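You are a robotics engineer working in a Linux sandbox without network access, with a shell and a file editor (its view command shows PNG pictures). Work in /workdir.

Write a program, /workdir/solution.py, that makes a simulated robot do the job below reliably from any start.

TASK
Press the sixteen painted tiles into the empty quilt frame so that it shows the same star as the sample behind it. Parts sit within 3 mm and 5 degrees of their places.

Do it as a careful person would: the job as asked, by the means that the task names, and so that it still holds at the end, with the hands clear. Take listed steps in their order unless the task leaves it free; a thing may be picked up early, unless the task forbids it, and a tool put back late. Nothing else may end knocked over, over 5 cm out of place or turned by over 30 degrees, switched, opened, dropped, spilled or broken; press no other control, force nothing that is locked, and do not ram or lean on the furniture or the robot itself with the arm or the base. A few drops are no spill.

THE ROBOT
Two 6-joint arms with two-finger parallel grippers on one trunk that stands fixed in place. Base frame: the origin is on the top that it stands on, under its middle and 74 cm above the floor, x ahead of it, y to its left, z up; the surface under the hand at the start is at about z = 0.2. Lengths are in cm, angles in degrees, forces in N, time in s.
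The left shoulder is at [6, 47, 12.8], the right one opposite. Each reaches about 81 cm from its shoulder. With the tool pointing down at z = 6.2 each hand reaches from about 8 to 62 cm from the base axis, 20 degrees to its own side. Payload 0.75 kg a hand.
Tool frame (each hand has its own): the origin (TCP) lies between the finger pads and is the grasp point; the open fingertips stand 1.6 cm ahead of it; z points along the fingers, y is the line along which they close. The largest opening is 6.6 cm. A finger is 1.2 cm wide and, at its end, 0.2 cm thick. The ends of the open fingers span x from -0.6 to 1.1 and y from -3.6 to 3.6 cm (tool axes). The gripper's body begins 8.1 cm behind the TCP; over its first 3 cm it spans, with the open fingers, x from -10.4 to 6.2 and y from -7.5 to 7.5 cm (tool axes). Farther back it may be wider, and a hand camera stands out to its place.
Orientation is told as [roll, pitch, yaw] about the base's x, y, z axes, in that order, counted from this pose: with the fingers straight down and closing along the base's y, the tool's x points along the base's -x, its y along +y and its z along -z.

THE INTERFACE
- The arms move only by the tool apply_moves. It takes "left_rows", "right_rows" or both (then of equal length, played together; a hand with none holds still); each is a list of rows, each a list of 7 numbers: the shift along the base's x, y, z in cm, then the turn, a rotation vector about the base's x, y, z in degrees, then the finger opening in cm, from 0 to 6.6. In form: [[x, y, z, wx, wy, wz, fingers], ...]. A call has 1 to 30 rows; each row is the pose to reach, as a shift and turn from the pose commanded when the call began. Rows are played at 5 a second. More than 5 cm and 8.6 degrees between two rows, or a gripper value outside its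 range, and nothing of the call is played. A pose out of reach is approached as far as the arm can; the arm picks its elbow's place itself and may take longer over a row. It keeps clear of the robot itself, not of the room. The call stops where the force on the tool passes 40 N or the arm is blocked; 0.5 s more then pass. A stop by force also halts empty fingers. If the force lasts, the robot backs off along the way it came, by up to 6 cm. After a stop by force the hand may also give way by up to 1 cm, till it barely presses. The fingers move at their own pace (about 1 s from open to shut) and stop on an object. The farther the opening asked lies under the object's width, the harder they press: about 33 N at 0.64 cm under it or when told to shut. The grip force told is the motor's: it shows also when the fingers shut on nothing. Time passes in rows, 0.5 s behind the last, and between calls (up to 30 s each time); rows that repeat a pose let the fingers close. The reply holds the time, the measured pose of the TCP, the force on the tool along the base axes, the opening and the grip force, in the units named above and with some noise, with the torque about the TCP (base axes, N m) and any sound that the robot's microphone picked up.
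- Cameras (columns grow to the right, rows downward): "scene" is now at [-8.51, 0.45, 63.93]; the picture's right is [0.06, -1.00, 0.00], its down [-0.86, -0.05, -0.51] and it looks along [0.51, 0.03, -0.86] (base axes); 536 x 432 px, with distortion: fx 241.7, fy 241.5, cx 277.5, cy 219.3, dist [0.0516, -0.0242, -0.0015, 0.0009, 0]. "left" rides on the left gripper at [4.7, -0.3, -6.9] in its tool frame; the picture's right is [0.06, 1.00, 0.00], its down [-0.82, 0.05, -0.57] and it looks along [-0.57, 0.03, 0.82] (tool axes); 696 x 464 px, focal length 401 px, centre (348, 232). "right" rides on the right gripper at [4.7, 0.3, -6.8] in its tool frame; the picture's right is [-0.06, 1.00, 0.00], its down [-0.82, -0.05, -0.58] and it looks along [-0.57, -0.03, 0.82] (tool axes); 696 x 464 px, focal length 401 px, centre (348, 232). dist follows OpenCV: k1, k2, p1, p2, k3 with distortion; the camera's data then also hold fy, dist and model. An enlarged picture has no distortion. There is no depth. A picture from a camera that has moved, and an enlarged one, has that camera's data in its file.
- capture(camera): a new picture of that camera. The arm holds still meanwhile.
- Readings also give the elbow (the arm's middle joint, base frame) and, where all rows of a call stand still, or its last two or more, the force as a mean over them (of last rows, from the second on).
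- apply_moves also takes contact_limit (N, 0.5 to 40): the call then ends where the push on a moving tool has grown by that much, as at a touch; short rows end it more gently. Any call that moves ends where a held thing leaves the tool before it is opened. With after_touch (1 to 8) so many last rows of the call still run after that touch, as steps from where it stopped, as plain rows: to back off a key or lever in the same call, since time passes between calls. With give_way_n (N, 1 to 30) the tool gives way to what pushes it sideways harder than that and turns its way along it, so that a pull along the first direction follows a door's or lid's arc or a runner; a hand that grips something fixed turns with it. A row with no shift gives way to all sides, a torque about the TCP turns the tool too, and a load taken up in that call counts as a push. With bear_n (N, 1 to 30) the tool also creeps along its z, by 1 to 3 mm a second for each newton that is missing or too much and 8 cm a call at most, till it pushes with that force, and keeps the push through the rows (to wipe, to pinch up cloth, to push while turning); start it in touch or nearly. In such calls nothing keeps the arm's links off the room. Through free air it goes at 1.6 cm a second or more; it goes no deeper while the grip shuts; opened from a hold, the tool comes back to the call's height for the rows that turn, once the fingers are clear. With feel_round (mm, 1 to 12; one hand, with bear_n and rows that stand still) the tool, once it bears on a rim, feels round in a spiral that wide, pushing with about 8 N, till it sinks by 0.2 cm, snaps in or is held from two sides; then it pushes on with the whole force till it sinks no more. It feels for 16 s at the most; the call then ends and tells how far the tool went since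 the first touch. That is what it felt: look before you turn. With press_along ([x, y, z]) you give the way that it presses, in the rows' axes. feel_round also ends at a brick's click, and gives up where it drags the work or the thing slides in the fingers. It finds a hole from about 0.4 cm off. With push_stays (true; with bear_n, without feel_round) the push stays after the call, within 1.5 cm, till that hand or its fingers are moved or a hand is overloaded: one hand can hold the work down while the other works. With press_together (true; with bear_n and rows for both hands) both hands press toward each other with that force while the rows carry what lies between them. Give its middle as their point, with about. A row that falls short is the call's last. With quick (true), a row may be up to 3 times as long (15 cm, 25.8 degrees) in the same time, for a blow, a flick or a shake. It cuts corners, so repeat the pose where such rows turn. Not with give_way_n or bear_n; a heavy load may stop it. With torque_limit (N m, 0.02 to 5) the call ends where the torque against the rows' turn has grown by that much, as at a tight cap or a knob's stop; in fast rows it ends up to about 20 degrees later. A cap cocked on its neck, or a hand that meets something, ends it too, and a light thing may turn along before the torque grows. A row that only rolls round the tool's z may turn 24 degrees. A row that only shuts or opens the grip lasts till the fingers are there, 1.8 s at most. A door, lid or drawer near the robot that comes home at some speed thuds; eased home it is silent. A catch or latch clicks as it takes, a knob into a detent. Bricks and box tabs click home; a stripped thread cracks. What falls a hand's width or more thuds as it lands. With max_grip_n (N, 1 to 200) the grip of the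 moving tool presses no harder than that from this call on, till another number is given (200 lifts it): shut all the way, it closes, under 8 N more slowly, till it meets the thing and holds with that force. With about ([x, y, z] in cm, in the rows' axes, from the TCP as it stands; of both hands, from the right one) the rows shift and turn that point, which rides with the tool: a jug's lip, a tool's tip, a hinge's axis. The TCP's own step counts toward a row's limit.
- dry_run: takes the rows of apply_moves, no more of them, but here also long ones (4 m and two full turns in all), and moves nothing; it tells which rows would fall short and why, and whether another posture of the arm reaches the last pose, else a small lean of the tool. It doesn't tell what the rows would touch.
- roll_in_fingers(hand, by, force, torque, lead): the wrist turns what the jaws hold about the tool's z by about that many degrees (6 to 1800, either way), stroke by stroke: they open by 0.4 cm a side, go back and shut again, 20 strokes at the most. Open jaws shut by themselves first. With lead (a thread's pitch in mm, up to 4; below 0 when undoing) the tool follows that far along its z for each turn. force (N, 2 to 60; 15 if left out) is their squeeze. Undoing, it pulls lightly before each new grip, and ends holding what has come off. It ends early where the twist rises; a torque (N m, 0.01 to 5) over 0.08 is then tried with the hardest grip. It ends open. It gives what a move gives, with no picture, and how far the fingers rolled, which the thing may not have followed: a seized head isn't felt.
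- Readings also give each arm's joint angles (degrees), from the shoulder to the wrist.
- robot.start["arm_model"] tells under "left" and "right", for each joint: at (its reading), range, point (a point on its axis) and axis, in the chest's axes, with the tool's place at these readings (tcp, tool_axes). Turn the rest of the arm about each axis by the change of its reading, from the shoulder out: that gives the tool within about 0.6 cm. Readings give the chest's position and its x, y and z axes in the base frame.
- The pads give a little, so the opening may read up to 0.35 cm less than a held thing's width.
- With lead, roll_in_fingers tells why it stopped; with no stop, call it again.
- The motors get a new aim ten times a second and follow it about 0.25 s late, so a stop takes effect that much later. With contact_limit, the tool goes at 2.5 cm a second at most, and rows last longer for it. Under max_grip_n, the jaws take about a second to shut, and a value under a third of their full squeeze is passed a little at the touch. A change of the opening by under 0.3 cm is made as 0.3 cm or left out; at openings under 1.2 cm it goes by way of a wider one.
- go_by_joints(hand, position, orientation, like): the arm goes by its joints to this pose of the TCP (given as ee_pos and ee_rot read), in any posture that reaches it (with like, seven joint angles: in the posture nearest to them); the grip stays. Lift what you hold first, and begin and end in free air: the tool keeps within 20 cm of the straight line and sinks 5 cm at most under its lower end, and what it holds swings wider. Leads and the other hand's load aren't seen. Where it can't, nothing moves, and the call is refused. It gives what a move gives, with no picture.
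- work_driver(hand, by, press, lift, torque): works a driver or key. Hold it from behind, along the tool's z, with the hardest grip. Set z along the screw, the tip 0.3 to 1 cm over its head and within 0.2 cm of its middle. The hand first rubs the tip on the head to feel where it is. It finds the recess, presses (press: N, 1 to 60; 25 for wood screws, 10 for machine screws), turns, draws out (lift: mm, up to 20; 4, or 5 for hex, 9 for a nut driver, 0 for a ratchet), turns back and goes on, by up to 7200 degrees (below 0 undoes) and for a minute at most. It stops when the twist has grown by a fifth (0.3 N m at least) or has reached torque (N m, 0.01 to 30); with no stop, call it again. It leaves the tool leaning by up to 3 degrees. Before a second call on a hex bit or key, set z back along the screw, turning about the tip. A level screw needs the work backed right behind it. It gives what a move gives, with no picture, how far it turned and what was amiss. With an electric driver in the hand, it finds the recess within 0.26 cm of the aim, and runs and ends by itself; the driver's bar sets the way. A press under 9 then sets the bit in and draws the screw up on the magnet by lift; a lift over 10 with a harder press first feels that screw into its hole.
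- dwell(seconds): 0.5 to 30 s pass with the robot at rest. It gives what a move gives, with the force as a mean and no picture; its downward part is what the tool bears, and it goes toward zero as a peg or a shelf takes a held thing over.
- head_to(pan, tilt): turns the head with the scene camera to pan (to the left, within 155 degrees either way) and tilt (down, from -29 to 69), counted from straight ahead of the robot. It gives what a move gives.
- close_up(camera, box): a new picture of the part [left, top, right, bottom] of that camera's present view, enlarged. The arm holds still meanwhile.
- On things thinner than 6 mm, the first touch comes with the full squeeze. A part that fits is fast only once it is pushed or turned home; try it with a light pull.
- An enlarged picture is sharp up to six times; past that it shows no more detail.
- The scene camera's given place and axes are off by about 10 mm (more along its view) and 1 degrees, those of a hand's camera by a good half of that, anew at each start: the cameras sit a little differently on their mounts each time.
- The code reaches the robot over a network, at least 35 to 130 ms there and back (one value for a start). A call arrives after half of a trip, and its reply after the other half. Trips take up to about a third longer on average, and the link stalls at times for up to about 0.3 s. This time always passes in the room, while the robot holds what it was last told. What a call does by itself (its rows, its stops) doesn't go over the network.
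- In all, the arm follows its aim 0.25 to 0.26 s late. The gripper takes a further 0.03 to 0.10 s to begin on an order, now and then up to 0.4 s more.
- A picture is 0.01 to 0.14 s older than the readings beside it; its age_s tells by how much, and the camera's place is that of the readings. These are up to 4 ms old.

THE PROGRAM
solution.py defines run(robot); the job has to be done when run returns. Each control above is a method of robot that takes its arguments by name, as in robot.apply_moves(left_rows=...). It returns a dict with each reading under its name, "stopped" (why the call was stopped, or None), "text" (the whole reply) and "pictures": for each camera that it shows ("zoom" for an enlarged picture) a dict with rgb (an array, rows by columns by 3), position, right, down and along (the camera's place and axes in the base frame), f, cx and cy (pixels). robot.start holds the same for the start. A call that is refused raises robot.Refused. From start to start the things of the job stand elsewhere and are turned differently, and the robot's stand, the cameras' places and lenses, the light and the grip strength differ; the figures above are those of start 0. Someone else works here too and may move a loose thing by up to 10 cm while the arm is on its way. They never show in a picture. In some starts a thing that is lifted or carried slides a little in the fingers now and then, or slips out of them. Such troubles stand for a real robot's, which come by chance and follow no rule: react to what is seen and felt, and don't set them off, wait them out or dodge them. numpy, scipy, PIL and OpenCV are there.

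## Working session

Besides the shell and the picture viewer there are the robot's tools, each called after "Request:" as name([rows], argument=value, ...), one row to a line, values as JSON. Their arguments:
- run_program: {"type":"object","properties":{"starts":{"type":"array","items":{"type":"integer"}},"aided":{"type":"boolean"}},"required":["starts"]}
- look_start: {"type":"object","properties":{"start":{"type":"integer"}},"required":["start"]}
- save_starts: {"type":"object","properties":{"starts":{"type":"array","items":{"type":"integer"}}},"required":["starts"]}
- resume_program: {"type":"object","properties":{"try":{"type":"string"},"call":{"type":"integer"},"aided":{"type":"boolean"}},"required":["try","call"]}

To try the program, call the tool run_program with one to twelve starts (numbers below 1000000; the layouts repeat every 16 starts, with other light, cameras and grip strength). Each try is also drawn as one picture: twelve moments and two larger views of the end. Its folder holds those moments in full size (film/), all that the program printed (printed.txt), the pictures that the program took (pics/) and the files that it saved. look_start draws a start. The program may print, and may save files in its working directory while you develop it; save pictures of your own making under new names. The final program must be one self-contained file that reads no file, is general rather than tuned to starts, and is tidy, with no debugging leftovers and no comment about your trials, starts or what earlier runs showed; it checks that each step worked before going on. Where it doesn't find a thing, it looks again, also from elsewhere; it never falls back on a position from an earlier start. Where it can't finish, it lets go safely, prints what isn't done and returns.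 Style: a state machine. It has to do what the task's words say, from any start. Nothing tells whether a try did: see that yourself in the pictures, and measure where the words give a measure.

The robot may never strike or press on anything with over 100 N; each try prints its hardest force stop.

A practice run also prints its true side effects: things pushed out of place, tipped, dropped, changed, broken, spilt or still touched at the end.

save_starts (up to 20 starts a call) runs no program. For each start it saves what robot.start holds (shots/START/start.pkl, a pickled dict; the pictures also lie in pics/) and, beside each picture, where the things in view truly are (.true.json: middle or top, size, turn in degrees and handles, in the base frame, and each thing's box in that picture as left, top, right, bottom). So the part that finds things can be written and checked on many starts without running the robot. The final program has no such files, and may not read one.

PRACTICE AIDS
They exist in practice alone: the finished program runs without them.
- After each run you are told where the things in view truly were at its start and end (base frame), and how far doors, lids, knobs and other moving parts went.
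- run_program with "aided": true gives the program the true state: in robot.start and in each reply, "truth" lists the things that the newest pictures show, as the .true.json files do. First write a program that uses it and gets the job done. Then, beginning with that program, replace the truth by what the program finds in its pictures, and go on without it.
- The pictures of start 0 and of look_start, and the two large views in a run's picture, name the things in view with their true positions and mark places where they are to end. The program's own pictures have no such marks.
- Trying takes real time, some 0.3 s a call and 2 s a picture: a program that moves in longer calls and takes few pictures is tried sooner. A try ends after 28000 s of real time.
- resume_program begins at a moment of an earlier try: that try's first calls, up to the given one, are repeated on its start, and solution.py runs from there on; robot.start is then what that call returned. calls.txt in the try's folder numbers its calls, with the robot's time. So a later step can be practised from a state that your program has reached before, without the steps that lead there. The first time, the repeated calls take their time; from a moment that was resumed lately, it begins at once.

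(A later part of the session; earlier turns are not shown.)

```bash
cd /workdir && sed -n 1011,1450p solution.py
```

```text
        self.play = -np.sign(swing) * self.band(self.q)

    def look(self):
        return View(self.robot.capture(camera=self.name)["pictures"][self.name])

    @property
    def camera(self):
        return self.pose @ inverse(self.tool_in_camera)

    def learn(self, q, thing, fit):
        """Correct the model by a thing of known pose that was fitted in a picture taken at joint angles q."""
        self.model.learn(q, thing, inverse(self.tool_in_camera) @ fit.pose, fit.covariance)

    def fingers(self):
        return finger_bodies(self.tool_in_camera, self.width)


# ---------------------------------------------------------------- the table, and what to move where

GRIP_DEPTH = 1.0
APPROACH_OPENING, RELEASE_OPENING = 5.8, 5.5
HOVER, STROKE = 5.0, 5.0
RELAY_EFFORT, HOPELESS_EFFORT = 9.0, 18.0
LEANS = np.array([0, -10, 10, -19, 19, -27, 27, -37, 37]) * DEG
SAMPLE_BOX = (-16, -14.5, -25), (21, 14.5, 0)
TIP = np.array([(TIP_FAR + TIP_NEAR) / 2, 0, TIP_Z])
HAND_POINTS = np.r_[box_points((-10.4, -7.5, -11.1), (6.2, 7.5, -8.1), (6, 5, 2)),
                    box_points((-6, -5, -21), (6, 5, -14), (3, 3, 2)),
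                    box_points((3, -2.5, -9), (8, 2.5, -5), (2, 2, 2))]
OPEN_FINGERS, SHUT_FINGERS = (np.concatenate([finger_section(side, opening, back) for side in (-1, 1)
                                              for back in (0, 0.5, 1, 1.6, 2.4, 3.2)])
                              for opening in (APPROACH_OPENING, SHUT))


def grasp_pose(side, lean):
    """The tool's pose in a tile's axes for a grip on two opposite sides, leaning along them."""
    turn = rot_z(side * 90 * DEG) @ rot_y(lean) @ TOOL_DOWN
    return rigid(turn, (0.5 * abs(np.sin(lean)) - GRIP_DEPTH) * UP - turn @ TIP)


GRASPS = [grasp_pose(side, lean) for side in range(4) for lean in LEANS]
LEAN_EFFORTS = np.tile((LEANS / (16 * DEG)) ** 2 / 2 + 3 * (np.abs(LEANS) > 30 * DEG), 4)
STAND_OFFS = [grasp @ shift(4, 0, -11) for grasp in GRASPS]
POKES = [shift(z=-GRIP_DEPTH) @ rigid(rot_z(yaw * DEG) @ rot_x(tilt * DEG) @ TOOL_DOWN) @ rigid(place=-TIP)
         for tilt in (0, -22, 22, -42, 42) for yaw in range(0, 360, 30)]
# A tile on its face is gripped with the hand leaning one way, and stood on edge with it leaning the other.
BACK = rigid(rot_x(np.pi), -THICK * UP)
TURNING_GRASPS = [BACK @ rigid(place=0.9 * SIDES[side]) @ grasp_pose(side, 31 * DEG) for side in range(4)]
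TURNED_TOOL = rot_y(-48 * DEG) @ TOOL_DOWN


def slantwise(tile):
    """A level pose at a standing tile, from whose four sides the tile is seen at a slant."""
    return rigid(rot_z(np.arctan2(tile.pose[1, 2], tile.pose[0, 2]) + 45 * DEG), tile.place)


def count_alike(pose, others, angle):
    return sum(np.linalg.norm((other - pose)[:3, 3]) < 2 and apart(pose, other)[1] < angle for other in others)


@dataclass
class Job:
    """One tile's move to a pocket or, if cell is None, on the table; a pushed tile isn't gripped."""
    tile: Tile
    arm: Arm
    grasp: np.ndarray
    target: np.ndarray
    cell: tuple = None
    pushed: bool = False

    @property
    def start(self):
        """The tool's pose at the tile."""
        return self.tile.pose @ self.grasp


class Table:
    """What is known of the frame, the sample and the tiles, and how the hands can get at them."""

    def __init__(self):
        self.frame = self.board = self.pattern = None
        self.loose, self.strays, self.filled = [], [], set()
        self.setbacks, self.blocked = [], []

    def seat(self, cell):
        """The pose of the tile that belongs in a pocket, when it is home."""
        return self.frame @ rigid(rot_z(self.pattern[cell][1]), cell_centre(cell) + (THICK - DEPTH) * UP)

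    def seated_poses(self):
        """The filled pockets' tiles, in the frame's axes."""
        return [inverse(self.frame) @ self.seat(cell) for cell in self.filled]

    def tiles(self, without=None):
        """All known tiles, loose or home, but one."""
        return [tile for tile in self.loose if tile is not without] \
            + [Tile(self.pattern[cell][0], self.seat(cell)) for cell in self.filled]

    def open_cells(self):
        return [cell for cell in CELLS if cell not in self.filled]

    def pocket_under(self, tile):
        """The pocket that a tile sits in with the sample's colour and turn, pressed home or not."""
        for cell in CELLS:
            off = inverse(self.seat(cell)) @ tile.pose
            if tile.colour == self.pattern[cell][0] and np.abs(off[:2, 3]).max() < 0.22 and off[2, 3] < 0.45 \
                    and abs(heading(off)) < 3.5 * DEG and slope(off) < 7 * DEG:
                return cell
        return None

    def over_frame(self, place, margin=0.0):
        return np.abs(apply(inverse(self.frame), place)[:2]).max() < FRAME_SIDE / 2 + margin

    def on_sample(self, eye, place):
        """Whether the sight line from an eye to a place meets the sample's tiles."""
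        eye, place = apply(inverse(self.board), [eye, place])
        return np.abs((eye + (place - eye) * eye[2] / (eye[2] - place[2]))[:2]).max() < 2 * PITCH

    def clear_height(self, without=None):
        """A height at which a carried tile or the fingertips pass over everything."""
        tops = [apply(tile.pose, tile_corners())[:, 2].max() for tile in self.loose if tile is not without]
        return max(tops + [FRAME_TOP + THICK - DEPTH]) + 2.0

    def gap(self, points, without=None):
        """How near points come to the table, the frame or any tile but one."""
        half = FRAME_SIDE / 2
        gaps = [points[:, 2].min(), box_gap(apply(inverse(self.frame), points), (-half, -half, -5), (half, half, 0))]
        gaps += [box_gap(apply(inverse(tile.pose), points), (-TILE / 2, -TILE / 2, -THICK), (TILE / 2, TILE / 2, 0))
                 for tile in self.tiles(without) if ((points - tile.place) ** 2).sum(1).min() < 7 ** 2]
        return min(gaps)

    def fixture_gap(self, arm, points):
        """How near points come to the head's post, the arm's base or the sample."""
        feet = apply(arm.model.base, [np.zeros(3), arm.linkage.shoulder])
        post, base = (np.hypot(*(points - foot)[:, :2].T).min() for foot in feet)
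        sample = np.inf if self.board is None else box_gap(apply(inverse(self.board), points), *SAMPLE_BOX)
        return min(post - 4.5, base - 7.5, sample)

    def hand_gap(self, arm, pose):
        """How near the hand comes to the fixtures, or its body to the work."""
        points = apply(pose, HAND_POINTS)
        low = self.frame is not None and points[:, 2].min() < 9
        return min(self.fixture_gap(arm, np.r_[points, [apply(pose, TIP)]]), self.gap(points) - 0.7 if low else np.inf)

    def finger_gap(self, pose, without, fingers):
        """How near the fingers come to anything but one tile; over the frame they may graze its top."""
        return self.gap(apply(pose, fingers) + 0.35 * self.over_frame(pose[:3, 3], -1) * UP, without)

    def effort(self, arm, pose, without=None, fingers=OPEN_FINGERS):
        """How awkward it is to work with the tool at a pose; infinite where it can't be done."""
        q = arm.model.joints(shift(z=HOVER) @ pose)
        if not within_limits(q, -5 * DEG) or not within_limits(arm.model.joints(pose), -5 * DEG):
            return np.inf
        hand, tips = self.hand_gap(arm, pose), self.finger_gap(pose, without, fingers)
        if hand < 0.5 or tips < 0.05 or count_alike(pose, self.blocked, 6 * DEG):
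            return np.inf
        outside = np.abs(apply(pose, HAND_POINTS)[:, :2]).max(0) - (56, 52)
        failures = sum(count_alike(pose, self.setbacks, angle * DEG) for angle in (6, 25))
        return (max(0, 48 - q[ELBOW] / DEG) / 13) ** 2 + max(0, abs(q[ROLL]) / DEG - 140) / 20 \
            + max(0, 3 - hand) ** 2 / 2 + (max(0, 0.6 - tips) / 0.22) ** 2 \
            + 0.2 * outside.clip(0).sum() + 3 * failures

    def efforts(self, arms, pose, without=None, grasps=GRASPS):
        """The effort for each arm and grasp of a tile at a pose."""
        return LEAN_EFFORTS + [[self.effort(arm, pose @ grasp, without) for grasp in grasps] for arm in arms]

    def easiest(self, arms, pose, without=None, grasps=GRASPS):
        """The least effort of these, with its arm and the tool's pose."""
        efforts = self.efforts(arms, pose, without, grasps)
        a, g = np.unravel_index(efforts.argmin(), efforts.shape)
        return efforts[a, g], arms[a], pose @ grasps[g]

    def is_free(self, place, without, room):
        return all(level_distance(tile.place, place) > room for tile in self.loose if tile is not without)

    def near_pocket(self, place, cell):
        return self.over_frame(place, 1.5) and level_distance(place, self.seat(cell)[:3, 3]) < 7

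    def free_spots(self, without):
        """Bare places on the table round the frame, the nearest to the robot's middle line first."""
        places = [place for place in box_points((13, -33, THICK), (40, 33, THICK), (10, 23, 1))
                  if not self.over_frame(place, 5) and self.is_free(place, without, 8)]
        return sorted(places, key=lambda place: abs(place[1]) + 0.4 * place[0])

    def matching(self, arms):
        """The best pairing of open pockets and loose tiles, as (cell, tile, efforts to pick, efforts to put)."""
        cells, pairs = self.open_cells(), {}
        puts = {cell: self.efforts(arms, self.seat(cell)) for cell in cells}
        costs = np.full((len(cells), len(self.loose)), 1000.0)
        for j, tile in enumerate(self.loose):
            pick = self.efforts(arms, tile.pose, tile)
            for i, cell in enumerate(cells):
                if tile.colour == self.pattern[cell][0]:
                    put = self.efforts(arms, self.seat(cell), tile) if self.over_frame(tile.place, 3) else puts[cell]
                    pairs[i, j] = (cell, tile, pick, put)
                    costs[i, j] = min((pick + put).min(), RELAY_EFFORT) + 5 * (1 - tile.support) \
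                        - 20 * (self.pocket_under(tile) == cell)
        return [pairs[pair] for pair in zip(*linear_sum_assignment(costs)) if pair in pairs]

    def next_job(self, arms, last_arm):
        """Right a fallen tile, else place a tile, else push one that the fingers can't get round."""
        for tile in self.loose:
            if tile.colour is None:
                job = self.turning(arms, tile) if tile.face_down else self.pushing(arms, tile)
                if job is not None:
                    return job
        pairs = self.matching(arms)
        stuck = [tile for _, tile, pick, _ in pairs if np.isinf(pick.min())]
        pushes = (self.pushing(arms, tile) for tile in stuck + [tile for tile in self.loose if tile.face_down])
        return self.placing(arms, last_arm, pairs) or next(filter(None, pushes), None)

    def placing(self, arms, last_arm, pairs):
        """The easiest move of a tile to its pocket or, where none can go there directly, toward it."""
        switch = np.array([[2.0 * (arm is not last_arm)] for arm in arms])
        direct, relayed = [], []
        for cell, tile, pick, put in pairs:
            covered = any(self.near_pocket(other.place, cell) for other in self.loose if other is not tile)
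            total = pick + put + (np.inf if covered else 0)
            a, g = np.unravel_index(total.argmin(), total.shape)
            job = Job(tile, arms[a], GRASPS[g], self.seat(cell), cell)
            if total[a, g] < RELAY_EFFORT:
                direct.append((total[a, g] + switch[a, 0] - 10 * self.over_frame(tile.place), job))
            elif not covered or self.over_frame(tile.place, 1.5):
                relayed.append((total[a, g], job, pick, put))
        if direct:
            return min(direct, key=lambda option: option[0])[1]
        for total, job, pick, put in sorted(relayed, key=lambda option: option[2].min()):
            in_the_way = self.over_frame(job.tile.place, 1.5)
            effort, relay = self.relay(arms, job.tile, pick, put.clip(max=20) if in_the_way else put)
            if effort + 2 < total:
                return relay
            if np.isfinite(total):
                return job
        return None

    def relay(self, arms, tile, pick, put):
        """The easiest move to a spot on the table from which the tile can go on to its pocket."""
        best = (np.inf, None)
        for count, place in enumerate(self.free_spots(tile) if np.isfinite(pick.min() + put.min()) else ()):
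            for turn in np.arange(3) * 30 * DEG:
                efforts = self.efforts(arms, rigid(rot_z(turn), place), tile)
                for quarter in range(4):
                    there = np.roll(efforts, -quarter * len(LEANS), axis=1)
                    total = pick + there + (there + put).min()
                    a, g = np.unravel_index(total.argmin(), total.shape)
                    if total[a, g] < best[0]:
                        spot = rigid(rot_z(turn + quarter * 90 * DEG), place)
                        best = (total[a, g], Job(tile, arms[a], GRASPS[g], spot))
            if best[0] < count / 6:
                break
        return best

    def turning(self, arms, tile):
        """The easiest way to stand a tile that lies on its face on its edge, at a free spot."""
        pick, arm, grasp = min(((self.effort(arm, tile.pose @ grasp, tile), arm, grasp)
                                for arm in arms for grasp in TURNING_GRASPS), key=lambda option: option[0])
        if pick > HOPELESS_EFFORT:
            return None
        spots = [resting(rot_z(turn) @ TURNED_TOOL @ grasp[:3, :3].T, place)
                 for place in self.free_spots(tile) for turn in np.arange(12) * 30 * DEG]
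        put, spot = self.easiest_spot(arm, tile, grasp, spots)
        return Job(tile, arm, grasp, spot) if np.isfinite(put) else None

    def easiest_spot(self, arm, tile, grasp, spots):
        """The pose among these at which a gripped tile is most easily set down, with its effort."""
        return min(((self.effort(arm, spot @ grasp, tile) + 0.05 * np.linalg.norm(spot[:3, 3] - tile.place), spot)
                    for spot in spots), key=lambda option: option[0], default=(np.inf, None))

    def pushing(self, arms, tile):
        """The easiest push that topples a standing tile on its back, or shoves a lying one toward the open."""
        ways = [rot_z(eighth * 45 * DEG)[:, 0] for eighth in range(8)]
        if not tile.face_up and not tile.face_down:
            ways = [-unit(tile.pose[:3, 2] * (1, 1, 0))]
        corners, spots = apply(tile.pose, tile_corners()) - tile.place, self.free_spots(tile)
        body, best = apply(tile.pose @ shift(z=-THICK / 2), SURFACE_POINTS) + 0.2 * UP, (np.inf, None)
        for way in ways:
            behind = tile.place + ((corners @ way).min() - 2) * way + corners[:, 2].max() * UP
            start, stroke = rigid(rot_z(np.arctan2(way[1], way[0])), behind), rigid(place=STROKE * way)
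            rooms = [min(self.gap(body + step * way, tile), *(self.fixture_gap(arm, body + step * way) for arm in arms))
                     for step in (0, 1.5, 3)]
            drawback = 15 * (rooms[0] - min(rooms)) \
                + min((np.linalg.norm(tile.place + 4 * way - spot) for spot in spots), default=0)
            for arm, pose in itertools.product(arms, start @ POKES):
                effort = drawback + 8 * (np.pi - slope(pose)) + self.effort(arm, pose, None, SHUT_FINGERS)
                if effort < best[0] and np.isfinite(self.effort(arm, stroke @ pose, tile, SHUT_FINGERS)):
                    best = (effort, Job(tile, arm, inverse(tile.pose) @ pose, stroke @ tile.pose, pushed=True))
        return best[1]

    def route(self, arm, goal):
        """The joint angles along a clear way to a pose: straight, or turning the hand in the open."""
        routes = []
        for detour in (0, 0.5, 1):
            poses = sweep(arm, goal, detour)
            path = np.array([arm.model.joints(pose) for pose in poses])
            beyond = np.maximum(LOWEST - path, path - HIGHEST).clip(0).max() / DEG
            jump = np.abs(np.diff(np.r_[[arm.q], path], axis=0)).max() > 45 * DEG
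            gaps = [self.hand_gap(arm, pose) for pose in [arm.pose] + poses]
            tight = max(0, min(2.5, gaps[0], gaps[-1]) - 0.2 - min(gaps))
            routes.append((beyond + 100 * jump + 3 * tight + 0.1 * detour, list(path)))
        return min(routes, key=lambda route: route[0])[1]


def sweep(arm, goal, detour):
    """Tool poses from the present one to a goal, turning the way that the roll joint allows.

    The way bends toward the open space beside the frame by the share detour, and turns there."""
    start = arm.pose

    def bearing(place):
        return np.arctan2(*(place - arm.linkage.shoulder)[1::-1])

    change = arm.model.joints(goal) - arm.q
    turn, by_joints = goal[:3, :3] @ start[:3, :3].T, change[WAIST] - change[ROLL]
    yaw = by_joints + wrap(np.arctan2(turn[1, 0] - turn[0, 1], turn[0, 0] + turn[1, 1]) - by_joints)
    lean = Rotation.from_matrix(start[:3, :3].T @ rot_z(-yaw) @ goal[:3, :3]).as_rotvec()
    first, last = start[:3, 3], goal[:3, 3]
    roll = yaw - bearing(last) + bearing(first)
    knots = [np.r_[place + share * ((28, 22 * arm.side, place[2]) - place), turned]
             for place, share, turned in ((first, 0, 0), (first, detour, 0), (last, detour, 1), (last, 0, 1))]
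    poses = []
    for one, other in zip(knots, knots[1:]):
        angle = (other[3] - one[3]) * np.hypot(roll, np.linalg.norm(lean))
        angle = np.hypot(angle, bearing(other[:3]) - bearing(one[:3]))
        rows = max(np.linalg.norm(other[:3] - one[:3]) / 2.5, angle / (5 * DEG))
        for share in np.linspace(0, 1, int(rows) + 3)[1:] if rows > 0.01 else ():
            *place, turned = one + (other - one) * (1 - (1 - share) ** 1.3)
            swing = rot_z(bearing(np.array(place)) - bearing(first) + turned * roll)
            poses.append(rigid(swing @ start[:3, :3] @ Rotation.from_rotvec(turned * lean).as_matrix(), place))
    return poses or [goal]


# ---------------------------------------------------------------- the state machine

HEAD_POSES = [(0, 55), (0, 62), (12, 50), (-12, 50)]
PARKING = [(25, 47, 25), (30, 50, 34)]
LOOKOUTS = [(12, 20, 22), (26, 36, 22)]
PLANES_AMISS = [from_vector([roll * DEG, pitch * DEG, 0, 0, 0, height])
                for roll, pitch, height in box_points((-5, -5, -2), (5, 5, 2), (3, 3, 3))]
TILT = 6.5 * DEG
DIP = TILE * np.sin(TILT)
PRESS_FORCE = 18.0
MOST_STEPS, MOST_IDLE_SURVEYS, MOST_RECOVERIES = 700, 12, 20


class State(Enum):
    SURVEY = auto()
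    CALIBRATE = auto()
    PLAN = auto()
    SEARCH = auto()
    INSPECT = auto()
    NUDGE = auto()
    APPROACH = auto()
    GRIP = auto()
    CARRY = auto()
    INSERT = auto()
    SET_DOWN = auto()
    RELEASE = auto()
    PRESS = auto()
    RECOVER = auto()
    FINISH = auto()
    DONE = auto()


class Quilter:
    """The job as a state machine: each state has a method of its name, which returns the next state."""

    def __init__(self, robot):
        self.robot = robot
        self.arms = [Arm(robot, "left"), Arm(robot, "right")]
        self.table = Table()
        self.uncalibrated = list(self.arms)
        self.mount = np.eye(4)
        self.job = self.held = self.fixtures = None
        self.tries = self.idle_surveys = self.recoveries = 0
        self.fresh = False
        self.presses, self.rechecked, self.missed = Counter(), set(), []

    def run(self):
        state = State.SURVEY
        for step in itertools.count():
            if state is State.DONE:
                return
            if step == MOST_STEPS:
                state = State.FINISH
            try:
                state = getattr(self, state.name.lower())()
            except (Interrupted, self.robot.Refused):
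                self.recoveries += 1
                state = State.RECOVER if self.recoveries < MOST_RECOVERIES and step < MOST_STEPS else State.FINISH

    # ------------------------------------------------------------ moving

    def travel(self, arm, pose, opening=None):
        arm.follow(self.table.route(arm, pose), opening)

    def lift_clear(self, arm):
        """Raise the fingertips, or the tile between them, above everything on the table."""
        carried = arm is self.arm and self.held is not None
        lowest = apply(arm.pose @ self.held, tile_corners())[:, 2].min() if carried else apply(arm.pose, TIP)[2]
        height = self.table.clear_height(self.job.tile if carried else None) - lowest
        if height > 0.5:
            arm.rise(height)

    def park(self, arm, choice=0):
        pose = arm.upright_at(PARKING[choice % len(PARKING)])
        if apart(arm.pose, pose)[0] > 4:
            self.lift_clear(arm)
            self.travel(arm, pose, OPEN)

    def take_over(self, arm):
        """Let one arm work, with the other out of its way."""
        for other in self.arms:
            if other is not arm:
                self.park(other)
        self.arm = arm
        self.lift_clear(arm)

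    def hover(self, opening):
        """Bring the job's arm above the place where its job starts."""
        job = self.job
        self.take_over(job.arm)
        height = max(HOVER, self.table.clear_height() - apply(job.start, TIP)[2])
        self.travel(job.arm, shift(z=height) @ job.start, opening)

    def above(self, target):
        """The pose at which the held tile is carried over a target."""
        height = self.table.clear_height(self.job.tile) - apply(target, tile_corners())[:, 2].min()
        return shift(z=height) @ target @ inverse(self.held)

    # ------------------------------------------------------------ looking

    def enlarge(self, view, low, high):
        """An enlarged scene picture of a box in the base frame."""
        pixels = view.project(apply(inverse(view.pose), box_points(low, high, (2, 2, 2))))
        box = np.clip([pixels.min(0), pixels.max(0)], 0, view.rgb.shape[1::-1])
        return View(self.robot.close_up(camera="scene", box=[int(v) for v in box.ravel()])["pictures"]["zoom"])

    def find_frame(self, view):
        """Find the empty frame, and by it how the scene camera truly sits on its mount."""
        fit = search_frame(view, [inverse(view.pose) @ shift(35, 0, FRAME_TOP)], 24, np.arange(-44, 45, 2) * DEG)
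```

```bash
cd /workdir && sed -n 1451,1900p solution.py
```

```text
        if fit.support > 0.85 and fit.count > 300:
            place = on_level(view, view.pose, view.project(fit.pose[:3, 3]), FRAME_TOP)
            self.table.frame = rigid(rot_z(heading(view.pose @ fit.pose)), place)
            self.mount = inverse(view.pose) @ self.table.frame @ inverse(fit.pose)

    def scene_camera(self, view):
        """The scene camera's true pose, corrected by the frame in its picture."""
        table, camera = self.table, view.pose @ self.mount
        fit = fit_frame(view, inverse(camera) @ table.frame, spread_of(0.5 * DEG, 0.5), 0.45, (), table.seated_poses())
        return table.frame @ inverse(fit.pose) if fit.support > 0.7 and fit.count > 100 else camera

    def lying_tiles(self, views, camera):
        """The tiles that pictures from afar show lying flat on the table."""
        return [tile for tile in distinct([tile for view in views for tile in find_tiles(view, camera)])
                if slope(tile.pose) < 6 * DEG and not self.table.over_frame(tile.place, 2)
                and not self.table.on_sample(camera[:3, 3], tile.place)]

    def map_tiles(self, views, camera):
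        """Note the tiles that lie flat or in their pockets and, if any are missing, where strays may be."""
        table, tiles = self.table, self.lying_tiles(views, camera)
        shown = {cell for cell in CELLS
                 if paint_share(views[0], inverse(camera) @ table.seat(cell), table.pattern[cell][0])[0] > 0.7}
        tiles += [Tile(table.pattern[cell][0], table.seat(cell)) for cell in shown - table.filled]
        table.loose = [tile for tile in tiles if all(level_distance(tile.place, place) > 1.5 for place in self.missed)]
        table.strays = []
        if self.fixtures is None:
            self.fixtures = np.concatenate([np.zeros((0, 3))] + self.odd_patches(views, camera, np.zeros((0, 3))))
        elif len(table.loose) + len(table.filled & shown) < len(CELLS):
            for patch in sorted(self.odd_patches(views, camera, self.fixtures), key=len, reverse=True):
                place = patch.mean(0)
                if 4 < place[0] < 62 and abs(place[1]) < 56 and not table.on_sample(camera[:3, 3], place) \
                        and all(np.linalg.norm(place - stray[:3, 3]) > 3.5 for stray in table.strays):
                    table.strays.append(rigid(place=place))
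        for cell in table.filled - shown - self.rechecked:
            if not any(table.near_pocket(stray[:3, 3], cell) for stray in table.strays):
                self.rechecked.add(cell)
                table.filled.remove(cell)
                table.loose.append(Tile(table.pattern[cell][0], table.seat(cell)))

    def odd_patches(self, views, camera, fixtures):
        """The patches of wood or paint that are neither the frame, known tiles nor the given fixtures."""
        frame, tiles, fixtures = self.table.frame, self.table.tiles(), apply(inverse(camera), fixtures)
        return [patch for view in views
                for patch in Surprise(view, camera, frame, tiles, view.spots(fixtures, 0.8)).patches()]

    def hand_surprise(self, view, without=None):
        arm = self.arm
        return Surprise(view, arm.camera, self.table.frame, self.table.tiles(without), view.mask(arm.fingers(), 3))

    def sight_frame(self, view, bodies=()):
        """Correct the arm's model by the frame in its camera's picture, if it shows well enough."""
        arm, table = self.arm, self.table
        bodies = arm.fingers() + list(bodies) + [
            apply(inverse(arm.camera) @ tile.pose, tile_corners()) for tile in table.loose
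            if self.held is None or tile is not self.job.tile]
        fit = fit_frame(view, inverse(arm.camera) @ table.frame, spread_of(1.8 * DEG, 0.9), 0.6, bodies,
                        table.seated_poses())
        if fit.support >= 0.6 and fit.count >= 40:
            arm.learn(arm.q, table.frame, fit)

    def sight_tile(self, view):
        """Update the job's tile and its neighbours from a hand's picture. Tells whether it is there."""
        arm, table, tile = self.arm, self.table, self.job.tile
        if tile.face_down:
            pose = self.hand_surprise(view, tile).find_again(tile)
            tile.pose = tile.pose if pose is None else pose
            return pose is not None
        seen = [other for other in find_near_tiles(view, arm.camera, view.mask(arm.fingers(), 3), tile)
                if 0.5 < other.place[2] < 6.5 and not table.on_sample(arm.camera[:3, 3], other.place)]
        found = False
        for other in seen:
            if slope(other.pose) < 5 * DEG and other.place[2] < THICK + 0.6:
                other.pose = rigid(rot_z(heading(other.pose)), other.place)
            known = min(table.loose, key=lambda known: np.linalg.norm(known.place - other.place))
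            if known.colour == other.colour and level_distance(known.place, other.place) < 2.5:
                if known is tile or np.linalg.norm(other.place - tile.place) < 10:
                    known.pose = other.pose
                found |= known is tile
            elif not table.over_frame(other.place) and other.support > 0.7:
                table.loose.append(other)
        return found

    def sight_held(self, view):
        """Measure how the tile sits in the fingers. Tells whether it showed."""
        arm = self.arm
        hidden, guess = view.mask(arm.fingers()), arm.tool_in_camera @ self.held
        fit = fit_tile(view, guess, spread_of(5 * DEG, 0.5), 0.5, self.job.tile.colour, hidden)
        for lean, ahead in itertools.product((0, -15, 15, -30, 30), (0, -0.8, 0.8)):
            if fit.support > 0.7:
                break
            slid = rigid(rot_y(lean * DEG), TIP + (ahead, 0, 0)) @ rigid(place=-TIP) @ self.held
            other = fit_tile(view, arm.tool_in_camera @ slid, spread_of(10 * DEG, 0.8), 0.7,
                             self.job.tile.colour, hidden)
            fit = max(fit, other, key=lambda fit: fit.support)
        if fit.support > 0.5:
            self.held = inverse(arm.tool_in_camera) @ fit.pose
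        return fit.support > 0.5

    def viewpoints(self, arm):
        """Poses from which a hand's camera sees the frame from different sides."""
        centre = self.table.frame[:3, 3]
        outward = unit((centre - arm.linkage.shoulder) * (1, 1, 0))
        for turn, height in ((0, 15), (-65, 11), (65, 11), (-30, 13), (30, 13), (0, 10)):
            yaw = rot_z(np.arctan2(outward[1], outward[0]) + turn * DEG)
            place = centre - 0.7 * height * yaw[:, 0] + height * UP
            poses = (rigid(yaw @ TOOL_DOWN, place - back * outward) for back in range(0, 30, 2))
            pose = next((pose for pose in poses if self.table.hand_gap(arm, pose) > 6
                         and arm.model.joints(pose)[ELBOW] > 45 * DEG), None)
            if pose is not None:
                yield pose

    # ------------------------------------------------------------ the states

    def survey(self):
        """With the arms aside, find the frame, read the sample and map the tiles."""
        table = self.table
        if self.idle_surveys == MOST_IDLE_SURVEYS:
            return State.FINISH
        for arm in self.arms:
            self.park(arm, self.idle_surveys)
        pan, tilt = HEAD_POSES[self.idle_surveys % len(HEAD_POSES)]
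        self.idle_surveys += 1
        self.robot.head_to(pan=pan, tilt=tilt)
        whole = View(self.robot.capture(camera="scene")["pictures"]["scene"])
        views = [self.enlarge(whole, (8, -28, 0), (62, 28, 0))]
        if table.frame is None:
            self.find_frame(views[0])
        if table.frame is None:
            return State.SURVEY
        camera = self.scene_camera(views[0])
        if table.pattern is None:
            x, y = table.frame[:2, 3]
            sample = read_sample(self.enlarge(whole, (x + 15, y - 30, 0), (x + 40, y + 30, 30)), camera, table.frame)
            if sample is None:
                return State.SURVEY
            table.pattern, table.board = sample
        views += [self.enlarge(whole, (2, 8 * side, 0), (62, 60 * side, 0)) for side in (1, -1)]
        self.map_tiles(views, camera)
        self.fresh = True
        return State.CALIBRATE if self.uncalibrated else State.PLAN

    def calibrate(self):
        """Learn an arm's friction, where its fingers are in its camera, and where that camera truly is.

        The frame is sighted from several sides; a sighting that belies the earlier ones starts the count anew."""
        arm, frame = self.uncalibrated[0], self.table.frame
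        self.take_over(arm)
        views, sightings = [], []
        for pose in self.viewpoints(arm):
            self.travel(arm, pose, OPEN)
            if len(views) == 1:
                arm.measure_friction()
            views.append(arm.look())
            fingers = fit_fingers(views, inverse(views[-1].pose) @ arm.reading, arm.width)
            arm.tool_in_camera = fingers.pose
            guess = inverse(arm.camera) @ frame
            fit = search_frame(views[-1], guess @ PLANES_AMISS, 9, np.arange(-9, 10, 3) * DEG, arm.fingers())
            if fit.support > 0.9 and fit.count > 150:
                if apart(guess, fit.pose)[0] > PITCH / 2:
                    sightings.clear()
                sightings.append((arm.q, fit))
            arm.model = Calibration(arm.linkage)
            for q, fit in sightings:
                arm.learn(q, frame, fit)
            if len(sightings) >= 3 and fingers.support > 0.7:
                break
        if len(sightings) < 2 or fingers.support < 0.55:
            return State.SURVEY
        self.uncalibrated.remove(arm)
        return State.CALIBRATE if self.uncalibrated else State.PLAN

    def plan(self):
        """Choose the next move; when none is left, look once more before ending."""
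        table = self.table
        self.job, self.tries = None, 0
        if table.strays and len(table.tiles()) < len(CELLS):
            return State.INSPECT
        if table.open_cells() and table.loose:
            self.job = table.next_job(self.arms, self.arm)
        if self.job is not None:
            self.fresh = False
            return State.NUDGE if self.job.pushed else State.APPROACH
        if self.fresh and not table.open_cells():
            return State.FINISH
        return State.SEARCH if self.fresh and len(table.tiles()) < len(CELLS) else State.SURVEY

    def search(self):
        """Look with the hands' cameras for tiles that the scene camera has not shown."""
        table = self.table
        self.fresh = False
        for arm, place in itertools.product(self.arms, LOOKOUTS):
            self.take_over(arm)
            self.travel(arm, arm.upright_at(place), OPEN)
            table.loose += [tile for tile in self.lying_tiles([arm.look()], arm.camera)
                            if table.is_free(tile.place, None, TILE - 1)]
        return State.PLAN

    def inspect(self):
        """Look closely at a stray to see how it lies; a standing one must show one of its broad faces."""
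        table = self.table
        stray = table.strays.pop(0)
        effort, arm, pose = table.easiest(self.arms, stray, grasps=STAND_OFFS)
        if np.isinf(effort):
            return State.PLAN
        self.take_over(arm)
        self.travel(arm, pose, OPEN)
        view, place = arm.look(), stray[:3, 3]
        if table.over_frame(place, 3):
            self.sight_frame(view)
        surprise = self.hand_surprise(view)
        tile = surprise.find_stray(place)
        if tile is not None and abs(tile.pose[:3, 2] @ unit(arm.camera[:3, 3] - tile.place)) > 0.25:
            table.strays = [other for other in table.strays if level_distance(other[:3, 3], tile.place) > 4.5]
            table.loose.append(tile)
            return State.PLAN
        table.setbacks.append(pose)
        self.tries += 1
        if self.tries > 3 or not any(level_distance(patch.mean(0), place) < 5 for patch in surprise.patches()):
            return State.PLAN
        table.strays.insert(0, stray @ rigid(rot_z(60 * DEG)) if tile is None else slantwise(tile))
        return State.INSPECT

    def nudge(self):
        """Push the tile with the shut fingertips; the next survey shows how it has come to lie."""
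        job = self.job
        self.hover(SHUT)
        self.table.setbacks.append(job.start)
        if job.arm.can_reach(job.start) and job.arm.settle(job.start, 0.4):
            job.arm.glide(job.target @ job.grasp, 0.4)
        return State.SURVEY

    def approach(self):
        """Go above the tile and make sure that it is there and that the fingers have room."""
        job, table = self.job, self.table
        self.hover(APPROACH_OPENING)
        view = job.arm.look()
        if table.over_frame(job.tile.place):
            self.sight_frame(view)
        if not self.sight_tile(view):
            table.setbacks.append(job.start)
            self.missed.append(job.tile.place)
            return State.SURVEY
        if job.cell is not None and table.pocket_under(job.tile) == job.cell and self.presses[job.cell] < 3:
            return State.PRESS
        if not job.arm.can_reach(job.start):
            table.blocked.append(job.start)
        return State.GRIP if np.isfinite(table.effort(job.arm, job.start, job.tile)) else State.PLAN

    def grip(self):
        """Look again from just above the tile, go down round it and shut the fingers."""
        job, arm, table = self.job, self.arm, self.table
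        pose = job.start
        self.travel(arm, shift(z=arm.pose[2, 3] - pose[2, 3]) @ pose)
        arm.glide(shift(z=2.2) @ pose)
        if not self.sight_tile(arm.look()) or apart(pose, job.start)[0] > 1:
            table.setbacks.append(pose)
            return State.SURVEY
        pose = job.start
        arm.settle(shift(z=1.5) @ pose, 0.25)
        if arm.settle(pose, 0.2, pace=0.4):
            self.held = inverse(arm.pose) @ job.tile.pose
            arm.set_fingers(SHUT)
            if abs(arm.width - TILE) < 0.4:
                return State.CARRY
            self.held = None
            arm.set_fingers(APPROACH_OPENING)
        table.setbacks.append(pose)
        return State.SURVEY

    def carry(self):
        """Take the tile above its target and measure both, the tile in the fingers and the frame."""
        job, arm, table = self.job, self.arm, self.table
        self.lift_clear(arm)
        self.travel(arm, self.above(job.target))
        view = arm.look()
        if not arm.holding:
            return State.RECOVER
        shown = job.tile.colour is not None and self.sight_held(view)
        if job.cell is None:
            return State.SET_DOWN
        self.sight_frame(view, bodies=[apply(arm.tool_in_camera @ self.held, tile_corners())])
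        self.tries += 1
        too_deep = apply(inverse(self.held), TIP)[2] < -1.5
        if self.tries <= 5 and not too_deep and self.entry_corners():
            return State.INSERT if shown else State.CARRY
        table.setbacks.append(job.target @ job.grasp)
        return self.divert()

    def divert(self):
        """Make a free spot the held tile's target, so that it can be gripped anew."""
        job, arm, table = self.job, self.arm, self.table
        spots = [rigid(rot_z(turn), place) for place in table.free_spots(job.tile) for turn in np.arange(8) * 45 * DEG]
        job.cell, job.target = None, table.easiest_spot(arm, job.tile, inverse(self.held), spots)[1]
        return State.CARRY

    def tilted(self, corner, push, height, tilt):
        """The tool's pose with the tile tilted to one corner, which is pushed outward and at a height over the rim."""
        turn = Rotation.from_rotvec(np.cross(UP, corner) * tilt).as_matrix()
        point = corner * TILE / 2
        bottom = rigid(turn, point + push * corner + height * UP - turn @ point)
        return self.rim() @ bottom @ shift(z=THICK) @ inverse(self.held)

    def rim(self):
        return self.job.target @ shift(z=DEPTH - THICK)

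    def underside(self):
        """The pose of the held tile's underside in the axes of the pocket's rim."""
        return inverse(self.rim()) @ self.arm.pose @ self.held @ shift(z=-THICK)

    def entry_corners(self):
        """The corners with which the tile can go in first, those that bend the elbow most at the front."""
        arm, options = self.arm, []
        for corner in box_points((-1, -1, 0), (1, 1, 0), (2, 2, 1)):
            poses = [self.tilted(corner, 0, 0, tilt) for tilt in (TILT, 0)]
            if all(within_limits(arm.model.joints(pose)) and self.table.hand_gap(arm, pose) > 0 for pose in poses):
                options.append((arm.model.joints(poses[0])[ELBOW], corner))
        return [corner for _, corner in sorted(options, key=lambda option: -option[0])]

    def insert(self):
        """Dip one corner into the pocket, slide it against both walls, then level the tile and push it down."""
        arm = self.arm
        corners = self.entry_corners()[:2]
        corner = corners[(self.tries - 1) // 2 % len(corners)]

        def low_corner():
            """How far the low corner is from each wall, and its height over the rim."""
            point = apply(self.underside(), corner * TILE / 2)
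            return (TILE / 2 - point * corner) * np.abs(corner), point[2]

        arm.settle(self.tilted(corner, -0.4, 0.5, TILT), 0.25)
        depth = DIP
        for _ in range(3):
            arm.glide(self.tilted(corner, -0.4, -depth, TILT), 0.25, touching=True)
            if low_corner()[1] < -0.35:
                break
            depth += 0.25
        push = 0.25 * np.abs(corner)
        for _ in range(3):
            depth += 0.15
            arm.glide(self.tilted(corner, push, -depth, TILT), 0.15, touching=True)
            short, height = low_corner()
            if short.max() < 0.15 or height > -0.15:
                break
            push += np.where(short > 0.15, short + 0.1, 0)
        if short.max() < 0.25 and short.min() > -0.25 and height < -0.15:
            arm.follow([arm.model.joints(self.tilted(corner, push, -depth - 0.7 * share, TILT * (1 - share)))
                        for share in np.linspace(0, 1, 9)[1:]], touching=True)
            arm.glide(self.tilted(corner, 0, -depth - 0.9, 0), 0.15, touching=True)
            place = self.underside()[:3, 3]
            if place[2] < -0.3 and np.abs(place[:2]).max() < 0.25:
                return State.RELEASE
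        arm.relax()
        arm.glide(shift(z=1.2) @ arm.pose, 0.25)
        return State.CARRY

    def set_down(self):
        """Lower the tile till it rests on the table; a stop just over the table counts as that."""
        arm, pose = self.arm, self.job.target @ inverse(self.held)
        try:
            arm.settle(shift(z=1) @ pose, 0.4)
            for depth in (0.3, 0.7, 1.1):
                arm.glide(shift(z=-depth) @ pose, 0.3, touching=True)
                if 0.25 - depth < arm.pose[2, 3] - pose[2, 3] < 0.25:
                    break
        except Interrupted:
            if not arm.holding or apart(arm.pose, pose)[0] > 2.5:
                raise
        return State.RELEASE

    def release(self):
        """Let go, rise and see how the tile lies."""
        job, arm = self.job, self.arm
        arm.relax()
        job.tile.pose, self.held = job.target, None
        arm.set_fingers(RELEASE_OPENING)
        arm.rise(4.0)
        if job.tile.colour is None:
            self.table.loose.remove(job.tile)
            self.table.strays.insert(0, slantwise(job.tile))
            return State.PLAN
        view = arm.look()
        if job.cell is not None:
            self.sight_frame(view)
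        if not self.sight_tile(view):
            return State.SURVEY
        return State.PRESS if job.cell is not None and self.table.pocket_under(job.tile) == job.cell else State.PLAN

    def press(self):
        """Press the tile home with the shut fingertips and feel how high its face stands."""
        job, arm, table = self.job, self.arm, self.table
        self.presses[job.cell] += 1
        touch = job.target @ shift(z=GRIP_DEPTH) @ job.grasp
        self.travel(arm, shift(z=2.5) @ touch, SHUT)
        arm.glide(shift(z=0.6) @ touch)
        for depth in (0.6, 1.0, 1.4):
            arm.glide(shift(z=-depth) @ touch, 0.3, touching=True)
            if arm.upward_force > PRESS_FORCE:
                break
        height = arm.pose[2, 3] - touch[2, 3]
        arm.relax()
        arm.rise(3.0)
        if abs(height) < 0.3:
            table.filled.add(job.cell)
            table.loose.remove(job.tile)
            self.idle_surveys = 0
        return State.PLAN

    def recover(self):
        """After a stop: go on with a tile that is still held, or else look at everything again."""
        arm = self.arm
        self.fresh = False
        if self.held is not None and arm.holding:
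            self.tries += 1
            return State.CARRY
        if self.held is None and self.job is not None:
            self.table.setbacks.append(self.job.start)
        self.held = None
        arm.rise(max(0.5, 9 - arm.pose[2, 3]))
        return State.SURVEY

    def finish(self):
        """Put down what is still held, clear the hands away and say what is left undone."""
        try:
            if self.held is not None and self.arm.holding:
                if self.job.cell is not None:
                    self.divert()
                self.lift_clear(self.arm)
                self.travel(self.arm, self.above(self.job.target))
                self.set_down()
                self.arm.relax()
                self.arm.set_fingers(RELEASE_OPENING)
            self.held = None
            for arm in self.arms:
                self.park(arm)
        except (Interrupted, self.robot.Refused) as trouble:
            print(f"The hands could not be cleared away: {trouble}")
        if self.table.pattern is None:
            print("Not done: the frame or the sample could not be made out.")
        elif self.table.open_cells():
            names = ", ".join(f"row {row + 1} column {column + 1}" for row, column in self.table.open_cells())
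            print(f"Not done: no tile is home in {names} (counted from the far left).")
        else:
            print("All sixteen tiles are home and match the sample.")
        return State.DONE


def run(robot):
    Quilter(robot).run()
```

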